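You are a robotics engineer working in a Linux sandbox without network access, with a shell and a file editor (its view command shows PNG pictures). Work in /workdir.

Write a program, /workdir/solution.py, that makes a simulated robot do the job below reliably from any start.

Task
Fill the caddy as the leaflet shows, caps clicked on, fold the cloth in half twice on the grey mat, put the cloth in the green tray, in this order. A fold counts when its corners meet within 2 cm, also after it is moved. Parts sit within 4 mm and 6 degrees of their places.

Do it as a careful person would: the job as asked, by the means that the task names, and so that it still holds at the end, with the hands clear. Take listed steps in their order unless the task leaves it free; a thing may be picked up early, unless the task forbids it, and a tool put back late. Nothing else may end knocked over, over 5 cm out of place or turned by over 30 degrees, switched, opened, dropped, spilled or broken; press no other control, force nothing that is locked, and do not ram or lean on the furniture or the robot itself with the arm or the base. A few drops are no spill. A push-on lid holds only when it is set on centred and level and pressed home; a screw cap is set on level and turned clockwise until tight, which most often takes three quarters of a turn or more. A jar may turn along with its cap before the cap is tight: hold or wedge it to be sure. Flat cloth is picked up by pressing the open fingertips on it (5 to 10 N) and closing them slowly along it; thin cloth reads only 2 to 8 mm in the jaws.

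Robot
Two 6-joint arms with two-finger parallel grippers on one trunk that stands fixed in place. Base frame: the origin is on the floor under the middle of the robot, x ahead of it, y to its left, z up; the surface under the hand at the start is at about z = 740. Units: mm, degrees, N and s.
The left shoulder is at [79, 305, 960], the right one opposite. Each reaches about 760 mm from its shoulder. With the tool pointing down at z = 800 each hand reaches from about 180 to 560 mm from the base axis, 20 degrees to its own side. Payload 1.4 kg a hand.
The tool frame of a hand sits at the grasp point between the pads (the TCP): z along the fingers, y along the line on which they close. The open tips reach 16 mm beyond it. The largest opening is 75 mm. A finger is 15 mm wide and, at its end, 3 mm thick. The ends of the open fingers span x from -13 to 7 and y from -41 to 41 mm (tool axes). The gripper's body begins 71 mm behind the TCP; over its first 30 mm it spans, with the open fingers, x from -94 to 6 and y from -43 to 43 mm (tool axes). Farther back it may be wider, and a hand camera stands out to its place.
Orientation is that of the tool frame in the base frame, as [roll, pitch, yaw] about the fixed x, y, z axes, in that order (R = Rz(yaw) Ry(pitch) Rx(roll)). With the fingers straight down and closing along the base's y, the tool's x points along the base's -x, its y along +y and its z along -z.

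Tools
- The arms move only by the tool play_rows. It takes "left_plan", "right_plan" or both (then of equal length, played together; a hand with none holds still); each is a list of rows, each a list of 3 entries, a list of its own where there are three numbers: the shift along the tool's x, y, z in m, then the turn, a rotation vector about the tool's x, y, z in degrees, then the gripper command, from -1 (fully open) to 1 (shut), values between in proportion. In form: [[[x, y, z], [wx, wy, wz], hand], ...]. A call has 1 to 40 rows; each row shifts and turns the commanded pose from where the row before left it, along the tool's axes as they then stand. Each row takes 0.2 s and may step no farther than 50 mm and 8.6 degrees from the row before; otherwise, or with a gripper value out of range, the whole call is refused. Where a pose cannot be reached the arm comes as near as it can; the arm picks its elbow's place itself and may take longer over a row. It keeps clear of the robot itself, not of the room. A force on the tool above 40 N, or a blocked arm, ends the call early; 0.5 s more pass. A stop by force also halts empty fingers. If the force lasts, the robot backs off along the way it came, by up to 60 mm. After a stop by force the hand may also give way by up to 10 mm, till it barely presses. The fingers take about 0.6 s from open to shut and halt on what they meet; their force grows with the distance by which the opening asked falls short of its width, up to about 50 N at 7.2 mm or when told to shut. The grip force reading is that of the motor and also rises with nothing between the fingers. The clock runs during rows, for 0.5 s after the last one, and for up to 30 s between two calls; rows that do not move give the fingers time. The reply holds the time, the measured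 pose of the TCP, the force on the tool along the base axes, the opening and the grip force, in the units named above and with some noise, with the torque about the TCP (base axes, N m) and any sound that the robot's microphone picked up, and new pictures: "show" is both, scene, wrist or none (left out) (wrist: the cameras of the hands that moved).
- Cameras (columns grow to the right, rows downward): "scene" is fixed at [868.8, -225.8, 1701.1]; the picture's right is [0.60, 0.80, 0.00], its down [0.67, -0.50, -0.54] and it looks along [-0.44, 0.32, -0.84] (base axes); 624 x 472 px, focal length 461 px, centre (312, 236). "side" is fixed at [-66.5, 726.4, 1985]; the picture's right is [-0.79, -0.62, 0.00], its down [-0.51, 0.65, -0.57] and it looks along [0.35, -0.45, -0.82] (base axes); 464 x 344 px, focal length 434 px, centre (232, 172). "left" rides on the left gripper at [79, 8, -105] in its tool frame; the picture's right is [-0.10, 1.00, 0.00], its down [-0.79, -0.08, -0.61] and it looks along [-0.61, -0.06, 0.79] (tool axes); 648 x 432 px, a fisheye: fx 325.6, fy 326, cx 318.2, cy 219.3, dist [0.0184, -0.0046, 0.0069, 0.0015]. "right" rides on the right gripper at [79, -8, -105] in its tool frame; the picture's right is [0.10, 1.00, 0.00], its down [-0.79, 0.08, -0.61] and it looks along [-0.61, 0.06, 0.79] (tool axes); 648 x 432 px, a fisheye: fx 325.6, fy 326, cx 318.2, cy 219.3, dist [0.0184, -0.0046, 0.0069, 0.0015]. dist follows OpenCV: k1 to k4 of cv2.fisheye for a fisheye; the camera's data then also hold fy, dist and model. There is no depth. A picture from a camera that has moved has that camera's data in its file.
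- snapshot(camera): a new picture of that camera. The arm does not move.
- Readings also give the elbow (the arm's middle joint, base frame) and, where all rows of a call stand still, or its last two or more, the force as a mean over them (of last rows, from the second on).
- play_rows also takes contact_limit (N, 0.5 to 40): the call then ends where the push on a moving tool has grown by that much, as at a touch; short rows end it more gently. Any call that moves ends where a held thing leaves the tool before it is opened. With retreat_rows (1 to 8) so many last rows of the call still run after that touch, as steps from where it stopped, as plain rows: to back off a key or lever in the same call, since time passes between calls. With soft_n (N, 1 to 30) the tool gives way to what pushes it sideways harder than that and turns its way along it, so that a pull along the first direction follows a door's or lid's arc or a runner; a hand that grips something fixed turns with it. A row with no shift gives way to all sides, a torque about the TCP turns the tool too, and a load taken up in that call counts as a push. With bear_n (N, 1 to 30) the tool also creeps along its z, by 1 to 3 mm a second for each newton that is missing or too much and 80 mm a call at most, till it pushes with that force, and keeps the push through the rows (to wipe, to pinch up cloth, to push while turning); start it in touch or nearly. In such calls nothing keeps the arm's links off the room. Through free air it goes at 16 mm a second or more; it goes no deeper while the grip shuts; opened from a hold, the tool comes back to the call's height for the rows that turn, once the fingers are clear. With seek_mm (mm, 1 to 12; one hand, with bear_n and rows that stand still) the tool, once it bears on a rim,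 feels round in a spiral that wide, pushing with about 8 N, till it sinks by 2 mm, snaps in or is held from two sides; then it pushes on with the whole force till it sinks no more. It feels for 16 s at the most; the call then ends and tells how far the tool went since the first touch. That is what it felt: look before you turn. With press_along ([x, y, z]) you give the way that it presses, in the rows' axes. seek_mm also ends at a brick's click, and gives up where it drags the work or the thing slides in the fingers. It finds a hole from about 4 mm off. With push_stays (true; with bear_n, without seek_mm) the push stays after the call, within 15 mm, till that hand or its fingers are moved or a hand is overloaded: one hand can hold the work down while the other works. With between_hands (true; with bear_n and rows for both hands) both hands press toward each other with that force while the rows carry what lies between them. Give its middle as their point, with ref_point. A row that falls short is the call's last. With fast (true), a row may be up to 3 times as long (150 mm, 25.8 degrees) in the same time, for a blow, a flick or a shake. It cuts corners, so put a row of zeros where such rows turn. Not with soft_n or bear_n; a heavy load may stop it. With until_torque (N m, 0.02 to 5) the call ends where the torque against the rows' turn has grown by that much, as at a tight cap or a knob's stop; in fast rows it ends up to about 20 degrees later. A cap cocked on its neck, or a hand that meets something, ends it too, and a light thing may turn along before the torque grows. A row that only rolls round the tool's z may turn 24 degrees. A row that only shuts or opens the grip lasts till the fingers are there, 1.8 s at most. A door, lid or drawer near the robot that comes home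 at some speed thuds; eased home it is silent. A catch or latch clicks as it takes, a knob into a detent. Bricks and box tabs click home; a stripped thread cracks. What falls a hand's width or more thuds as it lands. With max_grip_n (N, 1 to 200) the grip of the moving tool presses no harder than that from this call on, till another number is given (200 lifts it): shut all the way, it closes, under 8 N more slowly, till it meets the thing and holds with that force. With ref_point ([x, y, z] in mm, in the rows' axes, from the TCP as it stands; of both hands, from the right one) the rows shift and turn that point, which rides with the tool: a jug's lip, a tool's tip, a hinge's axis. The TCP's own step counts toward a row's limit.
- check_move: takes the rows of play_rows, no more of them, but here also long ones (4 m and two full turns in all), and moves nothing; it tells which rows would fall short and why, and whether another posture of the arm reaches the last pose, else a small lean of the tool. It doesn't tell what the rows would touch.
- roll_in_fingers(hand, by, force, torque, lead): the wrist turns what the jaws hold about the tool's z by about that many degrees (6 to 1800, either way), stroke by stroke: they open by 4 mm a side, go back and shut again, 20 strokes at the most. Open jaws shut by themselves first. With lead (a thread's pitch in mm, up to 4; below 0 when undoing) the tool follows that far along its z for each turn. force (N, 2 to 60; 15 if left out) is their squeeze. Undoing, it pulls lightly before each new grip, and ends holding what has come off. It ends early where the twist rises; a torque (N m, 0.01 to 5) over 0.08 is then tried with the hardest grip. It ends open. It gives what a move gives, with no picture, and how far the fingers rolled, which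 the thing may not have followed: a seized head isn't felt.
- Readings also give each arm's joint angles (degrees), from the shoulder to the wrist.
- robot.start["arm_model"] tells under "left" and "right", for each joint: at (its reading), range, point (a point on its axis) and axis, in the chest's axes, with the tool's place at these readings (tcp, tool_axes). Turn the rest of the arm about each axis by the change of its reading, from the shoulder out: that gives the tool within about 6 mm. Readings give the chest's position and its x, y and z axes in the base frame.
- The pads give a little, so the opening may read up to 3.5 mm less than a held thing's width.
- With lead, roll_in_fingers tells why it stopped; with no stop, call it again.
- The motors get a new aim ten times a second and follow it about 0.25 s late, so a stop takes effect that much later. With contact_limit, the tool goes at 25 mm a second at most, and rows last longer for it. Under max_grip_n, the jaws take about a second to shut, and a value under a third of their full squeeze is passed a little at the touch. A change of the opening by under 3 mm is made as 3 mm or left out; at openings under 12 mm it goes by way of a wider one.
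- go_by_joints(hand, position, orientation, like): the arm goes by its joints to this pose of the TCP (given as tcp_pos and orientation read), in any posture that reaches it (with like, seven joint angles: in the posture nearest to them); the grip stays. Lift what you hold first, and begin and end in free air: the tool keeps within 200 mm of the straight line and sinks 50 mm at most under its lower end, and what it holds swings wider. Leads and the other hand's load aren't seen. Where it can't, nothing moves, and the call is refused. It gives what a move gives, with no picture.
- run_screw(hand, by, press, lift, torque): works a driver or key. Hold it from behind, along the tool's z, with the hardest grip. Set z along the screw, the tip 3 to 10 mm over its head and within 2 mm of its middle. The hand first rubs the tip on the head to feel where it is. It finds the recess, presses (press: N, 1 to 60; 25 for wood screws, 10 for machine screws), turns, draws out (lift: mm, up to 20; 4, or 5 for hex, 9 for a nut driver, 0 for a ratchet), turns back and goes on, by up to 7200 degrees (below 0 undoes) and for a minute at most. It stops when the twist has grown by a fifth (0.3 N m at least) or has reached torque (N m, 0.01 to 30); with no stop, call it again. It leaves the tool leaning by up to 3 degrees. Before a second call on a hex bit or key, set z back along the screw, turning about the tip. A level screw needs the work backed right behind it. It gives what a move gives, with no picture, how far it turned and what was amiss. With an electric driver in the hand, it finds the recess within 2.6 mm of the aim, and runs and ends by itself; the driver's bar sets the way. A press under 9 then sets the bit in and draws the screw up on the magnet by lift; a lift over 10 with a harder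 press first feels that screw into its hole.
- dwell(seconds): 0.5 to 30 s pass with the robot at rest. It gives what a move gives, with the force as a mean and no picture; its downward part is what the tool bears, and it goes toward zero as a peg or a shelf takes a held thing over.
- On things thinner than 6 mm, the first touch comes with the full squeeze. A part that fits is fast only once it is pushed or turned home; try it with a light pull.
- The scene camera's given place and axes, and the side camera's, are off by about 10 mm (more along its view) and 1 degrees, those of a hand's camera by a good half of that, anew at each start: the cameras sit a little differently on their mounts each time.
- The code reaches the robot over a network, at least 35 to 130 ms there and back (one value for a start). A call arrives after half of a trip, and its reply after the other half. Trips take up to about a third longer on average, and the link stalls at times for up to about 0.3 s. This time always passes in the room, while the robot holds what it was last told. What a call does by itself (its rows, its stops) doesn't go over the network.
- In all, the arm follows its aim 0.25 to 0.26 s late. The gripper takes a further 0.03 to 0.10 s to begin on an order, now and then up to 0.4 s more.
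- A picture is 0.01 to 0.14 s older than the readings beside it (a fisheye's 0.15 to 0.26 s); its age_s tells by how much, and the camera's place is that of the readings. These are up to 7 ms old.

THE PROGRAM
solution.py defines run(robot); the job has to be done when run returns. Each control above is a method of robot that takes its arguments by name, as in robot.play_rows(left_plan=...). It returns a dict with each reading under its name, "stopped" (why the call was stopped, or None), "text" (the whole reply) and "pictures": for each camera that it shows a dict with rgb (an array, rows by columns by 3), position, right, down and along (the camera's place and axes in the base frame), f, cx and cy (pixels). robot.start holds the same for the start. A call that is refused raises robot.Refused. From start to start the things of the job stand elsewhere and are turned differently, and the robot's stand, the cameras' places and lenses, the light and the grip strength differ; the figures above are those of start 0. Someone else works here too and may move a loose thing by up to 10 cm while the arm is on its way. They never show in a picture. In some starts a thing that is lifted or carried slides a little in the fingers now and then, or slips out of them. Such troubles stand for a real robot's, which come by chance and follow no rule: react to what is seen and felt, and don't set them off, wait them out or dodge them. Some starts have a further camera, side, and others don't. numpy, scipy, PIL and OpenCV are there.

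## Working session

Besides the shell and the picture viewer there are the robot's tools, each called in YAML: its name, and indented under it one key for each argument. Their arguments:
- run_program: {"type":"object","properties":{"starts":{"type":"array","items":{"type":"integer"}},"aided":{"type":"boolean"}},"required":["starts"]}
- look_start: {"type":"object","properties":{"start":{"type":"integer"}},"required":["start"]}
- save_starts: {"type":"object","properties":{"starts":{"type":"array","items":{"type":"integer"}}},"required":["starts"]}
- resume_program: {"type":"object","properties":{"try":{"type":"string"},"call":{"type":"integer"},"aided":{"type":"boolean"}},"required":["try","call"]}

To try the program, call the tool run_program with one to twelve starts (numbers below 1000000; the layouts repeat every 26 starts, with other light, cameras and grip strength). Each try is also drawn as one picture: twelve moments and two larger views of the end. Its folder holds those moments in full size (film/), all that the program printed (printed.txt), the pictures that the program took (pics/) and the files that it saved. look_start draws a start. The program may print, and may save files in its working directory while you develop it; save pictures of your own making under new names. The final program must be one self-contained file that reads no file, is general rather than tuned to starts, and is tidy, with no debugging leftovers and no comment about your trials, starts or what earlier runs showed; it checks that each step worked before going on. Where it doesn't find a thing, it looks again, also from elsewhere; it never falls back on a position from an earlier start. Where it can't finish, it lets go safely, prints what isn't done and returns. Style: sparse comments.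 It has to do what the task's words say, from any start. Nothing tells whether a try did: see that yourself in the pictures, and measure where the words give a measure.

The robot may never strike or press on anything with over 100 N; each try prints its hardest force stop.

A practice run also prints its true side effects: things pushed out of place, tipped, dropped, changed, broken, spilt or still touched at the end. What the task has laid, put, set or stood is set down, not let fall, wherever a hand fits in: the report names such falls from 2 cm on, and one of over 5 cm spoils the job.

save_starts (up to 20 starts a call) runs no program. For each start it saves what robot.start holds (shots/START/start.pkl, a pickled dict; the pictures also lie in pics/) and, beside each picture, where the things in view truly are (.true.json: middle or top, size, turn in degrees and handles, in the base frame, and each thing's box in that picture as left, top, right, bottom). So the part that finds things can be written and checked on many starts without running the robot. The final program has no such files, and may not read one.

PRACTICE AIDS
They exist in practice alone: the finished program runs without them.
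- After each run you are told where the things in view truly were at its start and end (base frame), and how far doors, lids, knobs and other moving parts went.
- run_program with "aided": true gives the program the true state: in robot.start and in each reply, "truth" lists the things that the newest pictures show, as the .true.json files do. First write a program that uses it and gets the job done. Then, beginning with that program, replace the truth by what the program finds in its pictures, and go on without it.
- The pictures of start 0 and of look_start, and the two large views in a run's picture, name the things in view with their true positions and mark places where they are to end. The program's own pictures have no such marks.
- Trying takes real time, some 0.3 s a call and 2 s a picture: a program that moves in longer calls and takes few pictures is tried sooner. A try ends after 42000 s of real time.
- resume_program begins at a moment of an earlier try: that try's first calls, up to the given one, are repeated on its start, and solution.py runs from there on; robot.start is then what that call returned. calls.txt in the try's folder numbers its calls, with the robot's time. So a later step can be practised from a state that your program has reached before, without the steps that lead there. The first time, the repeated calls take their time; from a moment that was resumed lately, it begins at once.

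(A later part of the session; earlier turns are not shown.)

View /workdir/tmp/a.png

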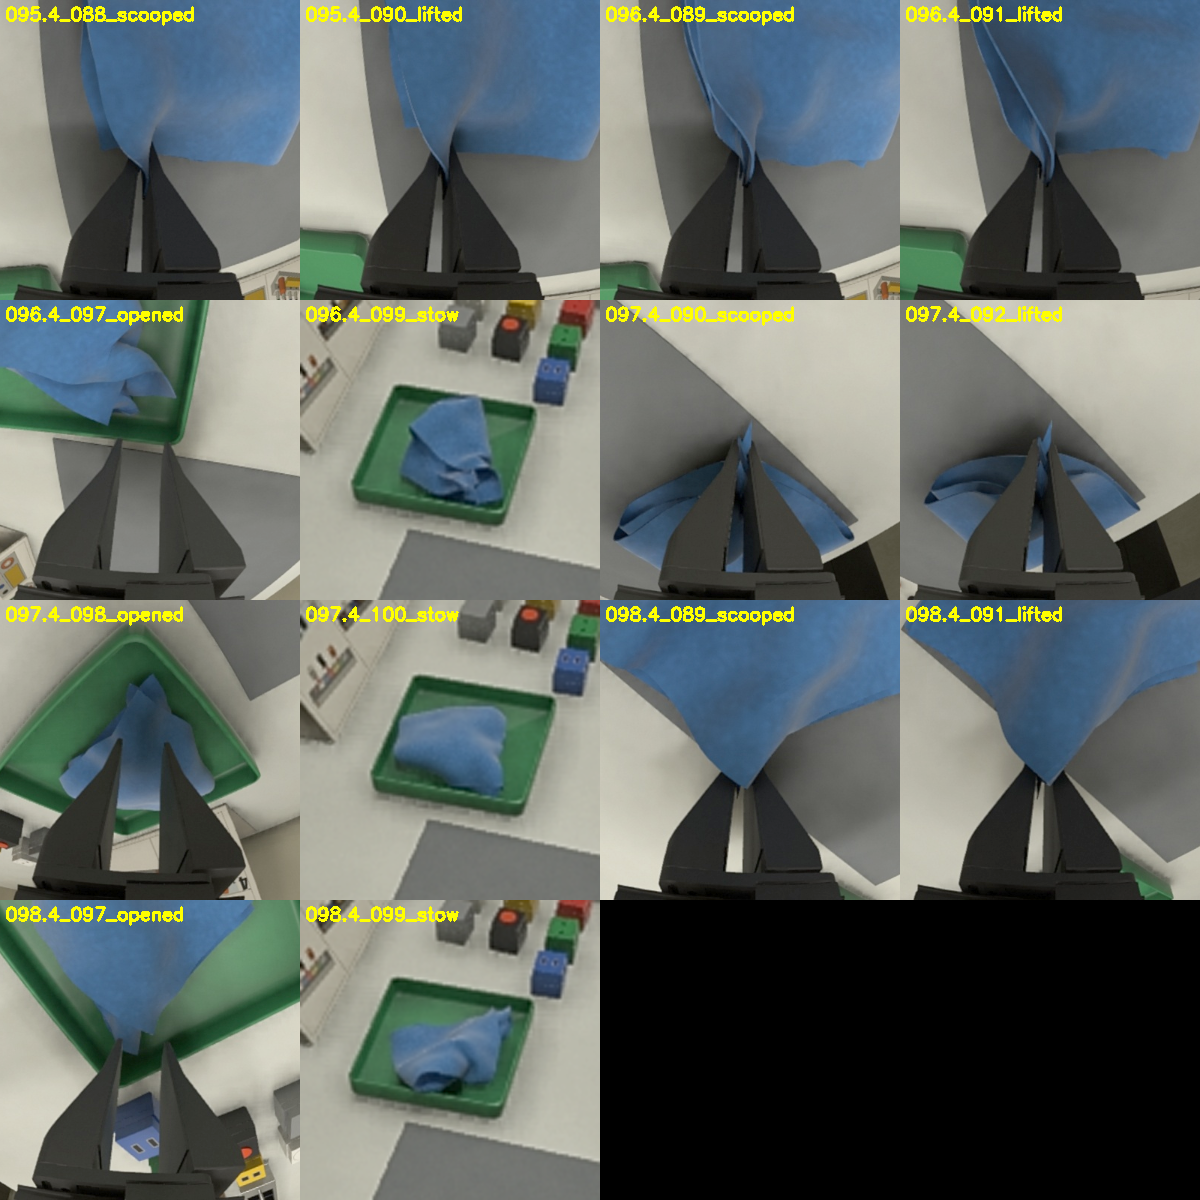

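```bash
cd /workdir
cat > dev/sl.py <<'E'
def run(robot):
    robot = Rec(robot)
    try:
        pick_variant(); b = restore(Folder, robot); arm = b.right; corner, edges = b.stack; out = unit(sum(edges)); F = np.array([out, np.cross(UP, out), UP])
        def say(tag, pic=True):
            if pic: cv2.imwrite('v_%03d_%s.jpg' % (robot.n, tag), b.look(arm).rgb[..., ::-1])
            C = (b.corners()[[2, 1, 0, 3]] - corner) @ F.T
            log('%-8s' % tag, '|'.join('%3.0f %3.0f %3.0f' % tuple(c) for c in C), ' S %.0f xy %.0f' % tuple(max(norm((p - q)[:n]) for p, q in combinations(C, 2)) for n in (3, 2)), arm.opening)
        arm.facing = K('facing', 1); d = K('d', 10); width = min(2 * d + 42, OPEN)
        b.hover(arm, b.over(arm, corner, out, d, width), width)
        for step in K('do', 'SPS'):
            if step == 'S':
                b.grip([arm], width); b.straddle(arm, b.over(arm, corner, out, d, width), K('gap', 0)); down = arm.tool()
                b.rise(arm, 35); say('lifted', False)
                b.carry({arm: [down.shifted(3 * UP)]}); b.grip([arm], 16); b.rise(arm, 45); say('opened')
            if step == 'P':
                b.grip([arm], 0); c = level(b.corners().mean(0), MAT + 5); b.touch(arm, b.over(arm, c, out, 6, 0).shifted(5 * UP), -8 * UP); say('pressing', False); b.relax(arm); b.rise(arm, 40); say('pressed')
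    except Exception: print(traceback.format_exc()[-300:]); log(traceback.format_exc())
E
./var.sh 091 "[dict(),dict(gap=8),dict(d=4),dict(pitch4=-25),dict(pitch4=25,d=6),dict(facing=-1,d=10)]" dbg cdbg sl
```

```text
(no output)
```

resume_program:
  try: "091_start4"
  call: 76
  aided: true

```text
start 4: the program ran to its end; ended at 246 s after 38 calls; force stops 0; side effects: wb cloth is still touched; picture: runs/099_start4/film.png
truly, at the start (base frame, mm): marker caddy middle [601.0, 348.0, 763.0], turned 131.0 degrees; black marker middle [373.0, 447.0, 755.0], turned -90.0 degrees; blue marker middle [373.0, 535.0, 755.0], turned -90.0 degrees; red marker middle [373.0, 405.0, 755.0], turned -90.0 degrees; green marker middle [373.0, 491.0, 755.0], turned -90.0 degrees; board eraser middle [580.0, 525.0, 755.0], turned 60.0 degrees; board spray bottle middle [388.0, 284.0, 798.0], turned -156.0 degrees; black marker cap middle [320.0, 331.0, 750.0], turned -85.0 degrees; blue marker cap middle [431.0, 357.0, 750.0], turned -128.0 degrees; red marker cap middle [476.0, 251.0, 751.0], turned 85.0 degrees; green marker cap middle [487.0, 554.0, 750.0], turned 136.0 degrees; cloth middle [511.0, 55.0, 744.0], its own corners [[341.0, 189.0, 743.0], [376.0, -115.0, 743.0], [681.0, -74.0, 743.0], [648.0, 213.0, 743.0]], 99% lying open; grey mat top [484.0, 45.0, 742.0], turned -90.0 degrees; tray top [662.0, -274.0, 744.0], turned -88.0 degrees
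truly, at the end (base frame, mm): marker caddy middle [601.0, 348.0, 763.0], turned 131.0 degrees; black marker middle [373.0, 447.0, 755.0], turned -90.0 degrees; blue marker middle [373.0, 535.0, 755.0], turned -90.0 degrees; red marker middle [373.0, 405.0, 755.0], turned -90.0 degrees; green marker middle [373.0, 491.0, 755.0], turned -90.0 degrees; board eraser middle [580.0, 525.0, 755.0], turned 60.0 degrees; board spray bottle middle [388.0, 284.0, 798.0], turned -156.0 degrees; black marker cap middle [320.0, 331.0, 750.0], turned -85.0 degrees; blue marker cap middle [431.0, 357.0, 750.0], turned -128.0 degrees; red marker cap middle [476.0, 251.0, 751.0], turned 85.0 degrees; green marker cap middle [487.0, 554.0, 750.0], turned 136.0 degrees; cloth middle [375.0, -66.0, 757.0], its own corners [[441.0, -121.0, 752.0], [450.0, -120.0, 755.0], [433.0, -130.0, 743.0], [442.0, -131.0, 813.0]], 24% lying open; grey mat top [484.0, 45.0, 742.0], turned -90.0 degrees; tray top [662.0, -274.0, 744.0], turned -88.0 degrees; green tray middle [662.0, -274.0, 755.0], turned -88.0 degrees; blue charging module middle [559.0, -440.0, 762.0], turned -87.0 degrees
```

resume_program:
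  try: "091_start4"
  call: 76
  aided: true

```text
start 4: the program ran to its end; ended at 235 s after 40 calls; force stops 0; side effects: wb cloth is still touched; picture: runs/100_start4/film.png
truly, at the start (base frame, mm): marker caddy middle [601.0, 348.0, 763.0], turned 131.0 degrees; black marker middle [373.0, 447.0, 755.0], turned -90.0 degrees; blue marker middle [373.0, 535.0, 755.0], turned -90.0 degrees; red marker middle [373.0, 405.0, 755.0], turned -90.0 degrees; green marker middle [373.0, 491.0, 755.0], turned -90.0 degrees; board eraser middle [580.0, 525.0, 755.0], turned 60.0 degrees; board spray bottle middle [388.0, 284.0, 798.0], turned -156.0 degrees; black marker cap middle [320.0, 331.0, 750.0], turned -85.0 degrees; blue marker cap middle [431.0, 357.0, 750.0], turned -128.0 degrees; red marker cap middle [476.0, 251.0, 751.0], turned 85.0 degrees; green marker cap middle [487.0, 554.0, 750.0], turned 136.0 degrees; cloth middle [511.0, 55.0, 744.0], its own corners [[341.0, 189.0, 743.0], [376.0, -115.0, 743.0], [681.0, -74.0, 743.0], [648.0, 213.0, 743.0]], 99% lying open; grey mat top [484.0, 45.0, 742.0], turned -90.0 degrees; tray top [662.0, -274.0, 744.0], turned -88.0 degrees
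truly, at the end (base frame, mm): marker caddy middle [601.0, 348.0, 763.0], turned 131.0 degrees; black marker middle [373.0, 447.0, 755.0], turned -90.0 degrees; blue marker middle [373.0, 535.0, 755.0], turned -90.0 degrees; red marker middle [373.0, 405.0, 755.0], turned -90.0 degrees; green marker middle [373.0, 491.0, 755.0], turned -90.0 degrees; board eraser middle [580.0, 525.0, 755.0], turned 60.0 degrees; board spray bottle middle [388.0, 284.0, 798.0], turned -156.0 degrees; black marker cap middle [320.0, 331.0, 750.0], turned -85.0 degrees; blue marker cap middle [431.0, 357.0, 750.0], turned -128.0 degrees; red marker cap middle [476.0, 251.0, 751.0], turned 85.0 degrees; green marker cap middle [487.0, 554.0, 750.0], turned 136.0 degrees; cloth middle [375.0, -79.0, 768.0], its own corners [[433.0, -140.0, 841.0], [417.0, -155.0, 805.0], [441.0, -118.0, 744.0], [427.0, -130.0, 840.0]], 21% lying open; grey mat top [484.0, 45.0, 742.0], turned -90.0 degrees; tray top [662.0, -274.0, 744.0], turned -88.0 degrees; green tray middle [662.0, -274.0, 755.0], turned -88.0 degrees; blue charging module middle [559.0, -440.0, 762.0], turned -87.0 degrees
```

resume_program:
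  try: "091_start4"
  call: 76
  aided: true

```text
start 4: the program ran to its end; ended at 240 s after 39 calls; force stops 0; side effects: wb cloth is still touched; picture: runs/101_start4/film.png
truly, at the start (base frame, mm): marker caddy middle [601.0, 348.0, 763.0], turned 131.0 degrees; black marker middle [373.0, 447.0, 755.0], turned -90.0 degrees; blue marker middle [373.0, 535.0, 755.0], turned -90.0 degrees; red marker middle [373.0, 405.0, 755.0], turned -90.0 degrees; green marker middle [373.0, 491.0, 755.0], turned -90.0 degrees; board eraser middle [580.0, 525.0, 755.0], turned 60.0 degrees; board spray bottle middle [388.0, 284.0, 798.0], turned -156.0 degrees; black marker cap middle [320.0, 331.0, 750.0], turned -85.0 degrees; blue marker cap middle [431.0, 357.0, 750.0], turned -128.0 degrees; red marker cap middle [476.0, 251.0, 751.0], turned 85.0 degrees; green marker cap middle [487.0, 554.0, 750.0], turned 136.0 degrees; cloth middle [511.0, 55.0, 744.0], its own corners [[341.0, 189.0, 743.0], [376.0, -115.0, 743.0], [681.0, -74.0, 743.0], [648.0, 213.0, 743.0]], 99% lying open; grey mat top [484.0, 45.0, 742.0], turned -90.0 degrees; tray top [662.0, -274.0, 744.0], turned -88.0 degrees
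truly, at the end (base frame, mm): marker caddy middle [601.0, 348.0, 763.0], turned 131.0 degrees; black marker middle [373.0, 447.0, 755.0], turned -90.0 degrees; blue marker middle [373.0, 535.0, 755.0], turned -90.0 degrees; red marker middle [373.0, 405.0, 755.0], turned -90.0 degrees; green marker middle [373.0, 491.0, 755.0], turned -90.0 degrees; board eraser middle [580.0, 525.0, 755.0], turned 60.0 degrees; board spray bottle middle [388.0, 284.0, 798.0], turned -156.0 degrees; black marker cap middle [320.0, 331.0, 750.0], turned -85.0 degrees; blue marker cap middle [431.0, 357.0, 750.0], turned -128.0 degrees; red marker cap middle [476.0, 251.0, 751.0], turned 85.0 degrees; green marker cap middle [487.0, 554.0, 750.0], turned 136.0 degrees; cloth middle [369.0, -73.0, 757.0], its own corners [[425.0, -136.0, 801.0], [420.0, -159.0, 749.0], [421.0, -144.0, 743.0], [414.0, -138.0, 820.0]], 24% lying open; grey mat top [484.0, 45.0, 742.0], turned -90.0 degrees; tray top [662.0, -274.0, 744.0], turned -88.0 degrees; green tray middle [662.0, -274.0, 755.0], turned -88.0 degrees; blue charging module middle [559.0, -440.0, 762.0], turned -87.0 degrees
```

resume_program:
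  try: "091_start4"
  call: 76
  aided: true

```text
start 4: the program ran to its end; ended at 247 s after 39 calls; force stops 0; side effects: wb cloth is still touched; picture: runs/102_start4/film.png
truly, at the start (base frame, mm): marker caddy middle [601.0, 348.0, 763.0], turned 131.0 degrees; black marker middle [373.0, 447.0, 755.0], turned -90.0 degrees; blue marker middle [373.0, 535.0, 755.0], turned -90.0 degrees; red marker middle [373.0, 405.0, 755.0], turned -90.0 degrees; green marker middle [373.0, 491.0, 755.0], turned -90.0 degrees; board eraser middle [580.0, 525.0, 755.0], turned 60.0 degrees; board spray bottle middle [388.0, 284.0, 798.0], turned -156.0 degrees; black marker cap middle [320.0, 331.0, 750.0], turned -85.0 degrees; blue marker cap middle [431.0, 357.0, 750.0], turned -128.0 degrees; red marker cap middle [476.0, 251.0, 751.0], turned 85.0 degrees; green marker cap middle [487.0, 554.0, 750.0], turned 136.0 degrees; cloth middle [511.0, 55.0, 744.0], its own corners [[341.0, 189.0, 743.0], [376.0, -115.0, 743.0], [681.0, -74.0, 743.0], [648.0, 213.0, 743.0]], 99% lying open; grey mat top [484.0, 45.0, 742.0], turned -90.0 degrees; tray top [662.0, -274.0, 744.0], turned -88.0 degrees
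truly, at the end (base frame, mm): marker caddy middle [601.0, 348.0, 763.0], turned 131.0 degrees; black marker middle [373.0, 447.0, 755.0], turned -90.0 degrees; blue marker middle [373.0, 535.0, 755.0], turned -90.0 degrees; red marker middle [373.0, 405.0, 755.0], turned -90.0 degrees; green marker middle [373.0, 491.0, 755.0], turned -90.0 degrees; board eraser middle [580.0, 525.0, 755.0], turned 60.0 degrees; board spray bottle middle [388.0, 284.0, 798.0], turned -156.0 degrees; black marker cap middle [320.0, 331.0, 750.0], turned -85.0 degrees; blue marker cap middle [431.0, 357.0, 750.0], turned -128.0 degrees; red marker cap middle [476.0, 251.0, 751.0], turned 85.0 degrees; green marker cap middle [487.0, 554.0, 750.0], turned 136.0 degrees; cloth middle [385.0, -78.0, 770.0], its own corners [[435.0, -131.0, 821.0], [451.0, -135.0, 808.0], [438.0, -140.0, 755.0], [435.0, -131.0, 837.0]], 21% lying open; grey mat top [484.0, 45.0, 742.0], turned -90.0 degrees; tray top [662.0, -274.0, 744.0], turned -88.0 degrees; green tray middle [662.0, -274.0, 755.0], turned -88.0 degrees; blue charging module middle [559.0, -440.0, 762.0], turned -87.0 degrees
```

resume_program:
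  try: "091_start4"
  call: 76
  aided: true

```text
start 4: the program ran to its end; ended at 246 s after 40 calls; force stops 0; side effects: none; picture: runs/103_start4/film.png
truly, at the start (base frame, mm): marker caddy middle [601.0, 348.0, 763.0], turned 131.0 degrees; black marker middle [373.0, 447.0, 755.0], turned -90.0 degrees; blue marker middle [373.0, 535.0, 755.0], turned -90.0 degrees; red marker middle [373.0, 405.0, 755.0], turned -90.0 degrees; green marker middle [373.0, 491.0, 755.0], turned -90.0 degrees; board eraser middle [580.0, 525.0, 755.0], turned 60.0 degrees; board spray bottle middle [388.0, 284.0, 798.0], turned -156.0 degrees; black marker cap middle [320.0, 331.0, 750.0], turned -85.0 degrees; blue marker cap middle [431.0, 357.0, 750.0], turned -128.0 degrees; red marker cap middle [476.0, 251.0, 751.0], turned 85.0 degrees; green marker cap middle [487.0, 554.0, 750.0], turned 136.0 degrees; cloth middle [511.0, 55.0, 744.0], its own corners [[341.0, 189.0, 743.0], [376.0, -115.0, 743.0], [681.0, -74.0, 743.0], [648.0, 213.0, 743.0]], 99% lying open; grey mat top [484.0, 45.0, 742.0], turned -90.0 degrees; tray top [662.0, -274.0, 744.0], turned -88.0 degrees
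truly, at the end (base frame, mm): marker caddy middle [601.0, 348.0, 763.0], turned 131.0 degrees; black marker middle [373.0, 447.0, 755.0], turned -90.0 degrees; blue marker middle [373.0, 535.0, 755.0], turned -90.0 degrees; red marker middle [373.0, 405.0, 755.0], turned -90.0 degrees; green marker middle [373.0, 491.0, 755.0], turned -90.0 degrees; board eraser middle [580.0, 525.0, 755.0], turned 60.0 degrees; board spray bottle middle [388.0, 284.0, 798.0], turned -156.0 degrees; black marker cap middle [320.0, 331.0, 750.0], turned -85.0 degrees; blue marker cap middle [431.0, 357.0, 750.0], turned -128.0 degrees; red marker cap middle [476.0, 251.0, 751.0], turned 85.0 degrees; green marker cap middle [487.0, 554.0, 750.0], turned 136.0 degrees; cloth middle [378.0, -68.0, 750.0], its own corners [[438.0, -137.0, 788.0], [441.0, -140.0, 749.0], [431.0, -133.0, 743.0], [447.0, -128.0, 773.0]], 24% lying open; grey mat top [484.0, 45.0, 742.0], turned -90.0 degrees; tray top [662.0, -274.0, 744.0], turned -88.0 degrees; green tray middle [662.0, -274.0, 755.0], turned -88.0 degrees; blue charging module middle [559.0, -440.0, 762.0], turned -87.0 degrees
```

resume_program:
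  try: "091_start4"
  call: 76
  aided: true

```text
start 4: the program ran to its end; ended at 245 s after 40 calls; force stops 0; side effects: wb cloth is still touched; picture: runs/104_start4/film.png
truly, at the start (base frame, mm): marker caddy middle [601.0, 348.0, 763.0], turned 131.0 degrees; black marker middle [373.0, 447.0, 755.0], turned -90.0 degrees; blue marker middle [373.0, 535.0, 755.0], turned -90.0 degrees; red marker middle [373.0, 405.0, 755.0], turned -90.0 degrees; green marker middle [373.0, 491.0, 755.0], turned -90.0 degrees; board eraser middle [580.0, 525.0, 755.0], turned 60.0 degrees; board spray bottle middle [388.0, 284.0, 798.0], turned -156.0 degrees; black marker cap middle [320.0, 331.0, 750.0], turned -85.0 degrees; blue marker cap middle [431.0, 357.0, 750.0], turned -128.0 degrees; red marker cap middle [476.0, 251.0, 751.0], turned 85.0 degrees; green marker cap middle [487.0, 554.0, 750.0], turned 136.0 degrees; cloth middle [511.0, 55.0, 744.0], its own corners [[341.0, 189.0, 743.0], [376.0, -115.0, 743.0], [681.0, -74.0, 743.0], [648.0, 213.0, 743.0]], 99% lying open; grey mat top [484.0, 45.0, 742.0], turned -90.0 degrees; tray top [662.0, -274.0, 744.0], turned -88.0 degrees
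truly, at the end (base frame, mm): marker caddy middle [601.0, 348.0, 763.0], turned 131.0 degrees; black marker middle [373.0, 447.0, 755.0], turned -90.0 degrees; blue marker middle [373.0, 535.0, 755.0], turned -90.0 degrees; red marker middle [373.0, 405.0, 755.0], turned -90.0 degrees; green marker middle [373.0, 491.0, 755.0], turned -90.0 degrees; board eraser middle [580.0, 525.0, 755.0], turned 60.0 degrees; board spray bottle middle [388.0, 284.0, 798.0], turned -156.0 degrees; black marker cap middle [320.0, 331.0, 750.0], turned -85.0 degrees; blue marker cap middle [431.0, 357.0, 750.0], turned -128.0 degrees; red marker cap middle [476.0, 251.0, 751.0], turned 85.0 degrees; green marker cap middle [487.0, 554.0, 750.0], turned 136.0 degrees; cloth middle [377.0, -69.0, 754.0], its own corners [[438.0, -132.0, 797.0], [436.0, -130.0, 790.0], [439.0, -130.0, 751.0], [434.0, -125.0, 787.0]], 22% lying open; grey mat top [484.0, 45.0, 742.0], turned -90.0 degrees; tray top [662.0, -274.0, 744.0], turned -88.0 degrees; green tray middle [662.0, -274.0, 755.0], turned -88.0 degrees; blue charging module middle [559.0, -440.0, 762.0], turned -87.0 degrees
```

```bash
cd /workdir && cat runs/{099,10[0-4]}_*/out.txt | grep -v ^rest; ./cv.sh 6 '099*/v_*' '10[0-4]*/v_*'
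```

```text
VARIANT {}
     pinch right tilt 2 z 1.8 2.6 -> -0.1 inner slid -23.3 opening 8.2
lifted   -10  -3  47|  5  -7  54| -4   1  60|-10   1  72  S 25 xy 17 8.2
opened     0   6  10| -8  -6  74|-11   5  77| -9   1  83  S 74 xy 14 16.1
pressing   2   6   6| -9   1  33|-13   3  37| -5  -0  36  S 34 xy 15 3.4
pressed    3   7   4| -9  -1  73|-12   2  77| -4  -1  77  S 75 xy 16 3.4
     pinch right tilt 1 z 2.2 2.6 -> 3.2 inner slid -34.0 opening 4.6
lifted     2   5   1|  1  27   9| -2   5  37|  5   7  53  S 52 xy 22 4.6
opened     2   5   1|  6  25  13|  1  17  10|  9  11  71  S 71 xy 20 15.6
VARIANT {'gap': 8}
     pinch right tilt 1 z 1.4 2.2 -> 1.8 inner slid -28.7 opening 8.4
lifted    -9   4  44|  6   0  42| -1   7  60| -3   3  67  S 27 xy 16 8.4
opened     1   9  13| 17  -4  15|-10  -4  70| -4   4  82  S 71 xy 27 16.5
pressing  -2  17   3| 20  -1   6| -4   4  33|  3   5  43  S 42 xy 28 2.3
pressed   -2  15   9| 21  -4  11| -3   6  72|  4   6  82  S 74 xy 30 2.3
     pinch right tilt 3 z 1.6 2.4 -> 2.9 inner slid -17.2 opening 8.0
lifted     4  -7  45| 11 -24  44| 21  -6  75|  9  -4  73  S 37 xy 21 8.0
opened    -2  19   2| 11 -23  63| 10  -1  99| -2   1  98  S 100 xy 44 16.0
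VARIANT {'d': 4}
     pinch right tilt 1 z 1.5 2.3 -> -0.1 inner slid -21.7 opening 4.4
lifted    -4  -2  44|  6   2  58| -1  -0  39| -7   0  51  S 20 xy 13 4.4
opened     3   2  20| 11   2  33| -4   8  60|-11   4  62  S 44 xy 22 16.3
pressing   5 -12   1| 13 -13  12| -2   6   2| -8   1   6  S 26 xy 25 0.9
pressed    5 -12   3| 16 -12  12|  1   7   1| -5   1  43  S 43 xy 24 0.9
     pinch right tilt 3 z 2.0 2.7 -> 2.8 inner slid -11.9 opening 8.6
lifted     5 -13   1| 15 -24   7|  4  -7  39| -3 -12  68  S 67 xy 22 8.4
opened     5 -13   1| 16 -24   7|  2  -5  59| -4 -14  78  S 78 xy 24 15.0
VARIANT {'pitch4': -25}
     pinch right tilt 24 z 2.0 3.0 -> 2.7 inner slid -27.4 opening 10.4
lifted   -10   4  45| 12   3  53|  2   7  48|-29   3  76  S 47 xy 41 10.4
opened     5   3  11|  4   7  70| -6   8  65|-24   3  89  S 83 xy 28 15.8
pressing   7   5   1| 24  16   5|  1   7  17|-11   6  46  S 55 xy 36 3.0
pressed    7   5   1| 24  15   5|  3   7  56|-10   6  84  S 86 xy 35 3.0
     pinch right tilt 25 z 2.6 2.9 -> 4.9 inner slid -27.2 opening 13.1
lifted     0   1  49| 16  15  45|  7   3  59|  4   8  80  S 38 xy 21 4.8
opened    13   2  13| 18  15  66|  4   6  79|  4   6  95  S 83 xy 16 15.8
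VARIANT {'pitch4': 25, 'd': 6}
     pinch right tilt 24 z -0.2 0.5 -> -0.3 inner slid -24.9 opening 3.0
lifted     2   4   1|  8   1  47|  6  -0  47| -2   1  50  S 49 xy 9 2.9
opened     2   4   1| 11  -1  14| 13   7  16|  6  14  15  S 19 xy 15 16.0
pressing   2   4   0| 18  -0   0| 13   9   1|  4  21   5  S 25 xy 25 0.0
pressed    2   4   1| 17  -1   6| 15  10   6|  8  19  15  S 24 xy 22 0.0
     pinch right tilt 24 z 0.2 0.8 -> -0.4 inner slid -26.2 opening 4.8
lifted     3   2   1| 11  11  34| 14  -1  58|  3   1  50  S 58 xy 13 4.6
opened     3   2   1| 15   5   7| 11   4  46| 10  17  31  S 46 xy 17 15.6
VARIANT {'facing': -1, 'd': 10}
     pinch right tilt 1 z 2.6 2.0 -> -0.1 inner slid -30.0 opening 4.4
lifted    -7  -0  45| -1  -2  61| -3   1  63|-10   0  65  S 20 xy 9 4.4
opened    -2   8  22| -7  -1  72| -6   7  78|-15   5  77  S 56 xy 13 16.3
pressing   1  11   1|-13   5  33|-10   8  40|-21   9  35  S 40 xy 21 2.5
pressed    2  11   2|-13   6  71|-10   8  79|-20  11  72  S 78 xy 22 2.5
     pinch right tilt 0 z 0.7 -0.1 -> -0.5 inner slid -25.5 opening 1.9
lifted     4   5  38|  5   3  70|  5   3  80| -5   5  72  S 42 xy 10 1.9
opened     6  10   9|  4   7  48|  7   8  55| -1   9  45  S 46 xy 8 16.0
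```

View /workdir/tmp/a.png

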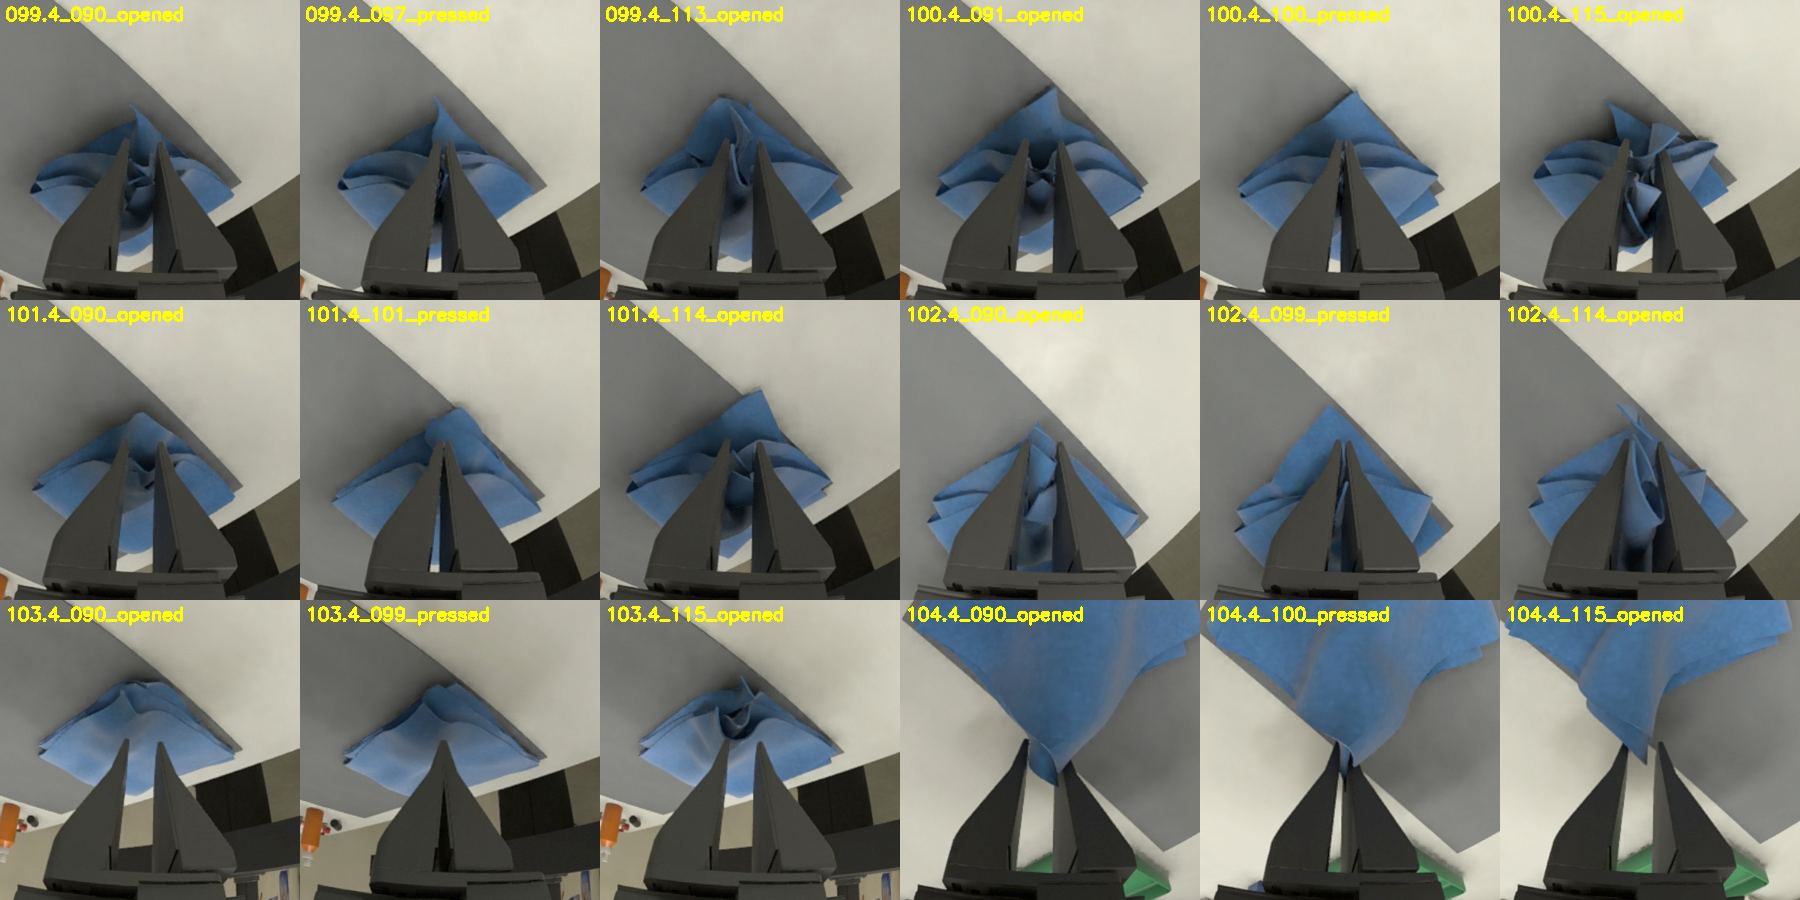

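```bash
cd /workdir
cat > dev/pw.py <<'E'
def run(robot):
    robot = Rec(robot)
    try:
        pick_variant(); b = restore(Folder, robot); arm = b.right; corner, edges = b.stack; way = -unit(sum(edges)); F = np.array([way, np.cross(UP, way), UP])
        def say(tag, pic=False):
            if pic: cv2.imwrite('v_%03d_%s.jpg' % (robot.n, tag), b.look(arm).rgb[..., ::-1])
            C = (b.corners()[[2, 1, 0, 3]] - corner) @ F.T
            T = arm.tool(); f = T.carry(fingertip(T.R) + np.array([[0, 1, 0], [0, -1, 0]]) * arm.opening / 2); f = (f[np.argsort(f @ way)] - corner) @ F.T
            log('%-6s' % tag, '%4.1f %4.1f %4.1f #' % tuple(f[0]), '|'.join('%3.0f %3.0f %3.0f' % tuple(c) for c in C), ' S %.0f xy %.0f' % tuple(max(norm((p - q)[:n]) for p, q in combinations(C, 2)) for n in (3, 2)), arm.opening)
        arm.facing, out, width, lean = K('facing', -1), 12, K('width', 70), K('lean', 20)
        tool = b.posture(arm, level(corner + way * (width / 2 * np.cos(np.radians(lean)) - out), MAT + width / 2 * np.sin(np.radians(lean))), way, arm.facing, [lean], width=width, also=[40 * UP])
        b.hover(arm, tool, width)
        point = fingertip(tool.R) - [0, np.sign(tool.R[:, 1] @ way) * width / 2, 0]
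        b.touch(arm, tool, .6 * way - 1.5 * UP, point); say('touch'); last = np.array([-out, -4.])
        for k, p in enumerate(K('path', [(14, -4), (20, 8), (28, 20), (36, 28), (40, 15), (40, -2)])):
            d = np.array(p) - last; last = np.array(p); b.push(arm, d[0] * way + d[1] * UP, point, K('rows', 3)); say('push', k == 2)
        widths = np.r_[np.linspace(arm.opening, 13, int(arm.opening / 6)), 0]; closed = arm.opening - np.r_[widths[1:], 0, 0]
        with suppress(Slipped):
            b.play({arm: arm.order + np.outer(-closed / 2, b.sideways(arm, np.sign(tool.R[:, 1] @ way) * tool.R[:, 1]))}, [arm.grip] + [jaw(w) for w in widths[1:]] + [1.])
        say('closed', True)
    except Exception: print(traceback.format_exc()[-300:]); log(traceback.format_exc())
E
./var.sh 091 "[dict(lean=12),dict(lean=25,path=[(8,-4),(14,6),(24,16),(36,24),(44,12),(44,-2)])]" dbg cdbg pw
```

```text
(no output)
```

resume_program:
  try: "091_start4"
  call: 76
  aided: true

```text
start 4: the program ran to its end; ended at 194 s after 15 calls; force stops 0; side effects: wb cloth is still touched; picture: runs/105_start4/film.png
truly, at the start (base frame, mm): marker caddy middle [601.0, 348.0, 763.0], turned 131.0 degrees; black marker middle [373.0, 447.0, 755.0], turned -90.0 degrees; blue marker middle [373.0, 535.0, 755.0], turned -90.0 degrees; red marker middle [373.0, 405.0, 755.0], turned -90.0 degrees; green marker middle [373.0, 491.0, 755.0], turned -90.0 degrees; board eraser middle [580.0, 525.0, 755.0], turned 60.0 degrees; board spray bottle middle [388.0, 284.0, 798.0], turned -156.0 degrees; black marker cap middle [320.0, 331.0, 750.0], turned -85.0 degrees; blue marker cap middle [431.0, 357.0, 750.0], turned -128.0 degrees; red marker cap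 middle [476.0, 251.0, 751.0], turned 85.0 degrees; green marker cap middle [487.0, 554.0, 750.0], turned 136.0 degrees; cloth middle [511.0, 55.0, 744.0], its own corners [[341.0, 189.0, 743.0], [376.0, -115.0, 743.0], [681.0, -74.0, 743.0], [648.0, 213.0, 743.0]], 99% lying open; grey mat top [484.0, 45.0, 742.0], turned -90.0 degrees; tray top [662.0, -274.0, 744.0], turned -88.0 degrees
truly, at the end (base frame, mm): marker caddy middle [601.0, 348.0, 763.0], turned 131.0 degrees; black marker middle [373.0, 447.0, 755.0], turned -90.0 degrees; blue marker middle [373.0, 535.0, 755.0], turned -90.0 degrees; red marker middle [373.0, 405.0, 755.0], turned -90.0 degrees; green marker middle [373.0, 491.0, 755.0], turned -90.0 degrees; board eraser middle [580.0, 525.0, 755.0], turned 60.0 degrees; board spray bottle middle [388.0, 284.0, 798.0], turned -156.0 degrees; black marker cap middle [320.0, 331.0, 750.0], turned -85.0 degrees; blue marker cap middle [431.0, 357.0, 750.0], turned -128.0 degrees; red marker cap middle [476.0, 251.0, 751.0], turned 85.0 degrees; green marker cap middle [487.0, 554.0, 750.0], turned 136.0 degrees; cloth middle [363.0, -62.0, 751.0], its own corners [[396.0, -95.0, 766.0], [397.0, -99.0, 772.0], [399.0, -103.0, 754.0], [399.0, -101.0, 809.0]], 23% lying open; grey mat top [484.0, 45.0, 742.0], turned -90.0 degrees; tray top [662.0, -274.0, 744.0], turned -88.0 degrees; green tray middle [662.0, -274.0, 755.0], turned -88.0 degrees; blue charging module middle [559.0, -440.0, 762.0], turned -87.0 degrees
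```

resume_program:
  try: "091_start4"
  call: 76
  aided: true

```text
start 4: the program ran to its end; ended at 194 s after 15 calls; force stops 0; side effects: wb cloth is still touched; picture: runs/106_start4/film.png
truly, at the start (base frame, mm): marker caddy middle [601.0, 348.0, 763.0], turned 131.0 degrees; black marker middle [373.0, 447.0, 755.0], turned -90.0 degrees; blue marker middle [373.0, 535.0, 755.0], turned -90.0 degrees; red marker middle [373.0, 405.0, 755.0], turned -90.0 degrees; green marker middle [373.0, 491.0, 755.0], turned -90.0 degrees; board eraser middle [580.0, 525.0, 755.0], turned 60.0 degrees; board spray bottle middle [388.0, 284.0, 798.0], turned -156.0 degrees; black marker cap middle [320.0, 331.0, 750.0], turned -85.0 degrees; blue marker cap middle [431.0, 357.0, 750.0], turned -128.0 degrees; red marker cap middle [476.0, 251.0, 751.0], turned 85.0 degrees; green marker cap middle [487.0, 554.0, 750.0], turned 136.0 degrees; cloth middle [511.0, 55.0, 744.0], its own corners [[341.0, 189.0, 743.0], [376.0, -115.0, 743.0], [681.0, -74.0, 743.0], [648.0, 213.0, 743.0]], 99% lying open; grey mat top [484.0, 45.0, 742.0], turned -90.0 degrees; tray top [662.0, -274.0, 744.0], turned -88.0 degrees
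truly, at the end (base frame, mm): marker caddy middle [601.0, 348.0, 763.0], turned 131.0 degrees; black marker middle [373.0, 447.0, 755.0], turned -90.0 degrees; blue marker middle [373.0, 535.0, 755.0], turned -90.0 degrees; red marker middle [373.0, 405.0, 755.0], turned -90.0 degrees; green marker middle [373.0, 491.0, 755.0], turned -90.0 degrees; board eraser middle [580.0, 525.0, 755.0], turned 60.0 degrees; board spray bottle middle [388.0, 284.0, 798.0], turned -156.0 degrees; black marker cap middle [320.0, 331.0, 750.0], turned -85.0 degrees; blue marker cap middle [431.0, 357.0, 750.0], turned -128.0 degrees; red marker cap middle [476.0, 251.0, 751.0], turned 85.0 degrees; green marker cap middle [487.0, 554.0, 750.0], turned 136.0 degrees; cloth middle [362.0, -60.0, 751.0], its own corners [[387.0, -104.0, 774.0], [390.0, -94.0, 764.0], [408.0, -109.0, 765.0], [405.0, -105.0, 803.0]], 25% lying open; grey mat top [484.0, 45.0, 742.0], turned -90.0 degrees; tray top [662.0, -274.0, 744.0], turned -88.0 degrees; green tray middle [662.0, -274.0, 755.0], turned -88.0 degrees; blue charging module middle [559.0, -440.0, 762.0], turned -87.0 degrees
```

```bash
cd /workdir && cat runs/10[56]_*/out.txt | grep -v ^rest; ./cv.sh 4 '10[56]*/v_*'
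```

```text
VARIANT {'lean': 12}
touch  -12.0 -0.7  0.4 #   1   1   1| -4  -4  13|  1  -5   4|  3   1  14  S 14 xy 8 69.7
push   11.4 -2.4  0.8 #  12   1   1| 10  -5  13| 13  -5   5|  8   1  27  S 26 xy 8 69.7
push   20.6  0.7  7.7 #  21   4   9| 19  -2  21| 23  -3  14| 15   4  36  S 28 xy 11 69.7
push   29.5  3.2 19.5 #  33   5  21| 29  -0  34| 31  -1  25| 23   6  48  S 29 xy 11 69.7
push   38.5  3.9 26.9 #  40   4  26| 37   0  41| 41  -1  33| 48   5  66  S 41 xy 12 69.7
push   41.3  0.9 17.7 #  43   2  17| 40  -2  32| 44  -3  25| 41   4  62  S 45 xy 8 69.7
push   42.5 -0.3  2.4 #  38  -0   3| 39  -2  27| 42  -3  21| 35   2  59  S 56 xy 8 69.7
closed 47.6  3.1  4.4 #  40   3  12| 45   2  30| 48  -0  24| 42   1  67  S 55 xy 9 8.7
VARIANT {'lean': 25, 'path': [(8, -4), (14, 6), (24, 16), (36, 24), (44, 12), (44, -2)]}
touch  -12.2 -0.2  1.2 #   1   1   1| -4  -5  13|  1  -5   4|  2   2  11  S 14 xy 9 69.7
push    1.6 -1.5  1.6 #   2   2   1| -2  -5  13|  3  -6   4|  3   2  14  S 14 xy 9 69.7
push   13.6  1.4  4.7 #  15   5   4|  9  -1  15| 15  -2   8|  7   4  33  S 30 xy 10 69.7
push   25.4  3.3 16.5 #  26   6  16| 22   0  28| 27  -0  20| 21   5  51  S 35 xy 8 69.7
push   37.5  2.7 24.8 #  40   5  24| 34  -1  36| 38  -0  30| 41   6  64  S 40 xy 10 69.7
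push   45.0  1.3 14.6 #  47   5  13| 41  -2  26| 45  -1  22| 35   2  60  S 48 xy 12 69.7
push   45.9 -0.6  4.6 #  42   1   2| 40  -4  20| 44  -3  16| 29  -4  54  S 54 xy 15 69.5
closed 56.5  4.7  8.5 #  30  -0  23| 53   4  22| 47  13  32| 35  -0  61  S 43 xy 23 4.4
```

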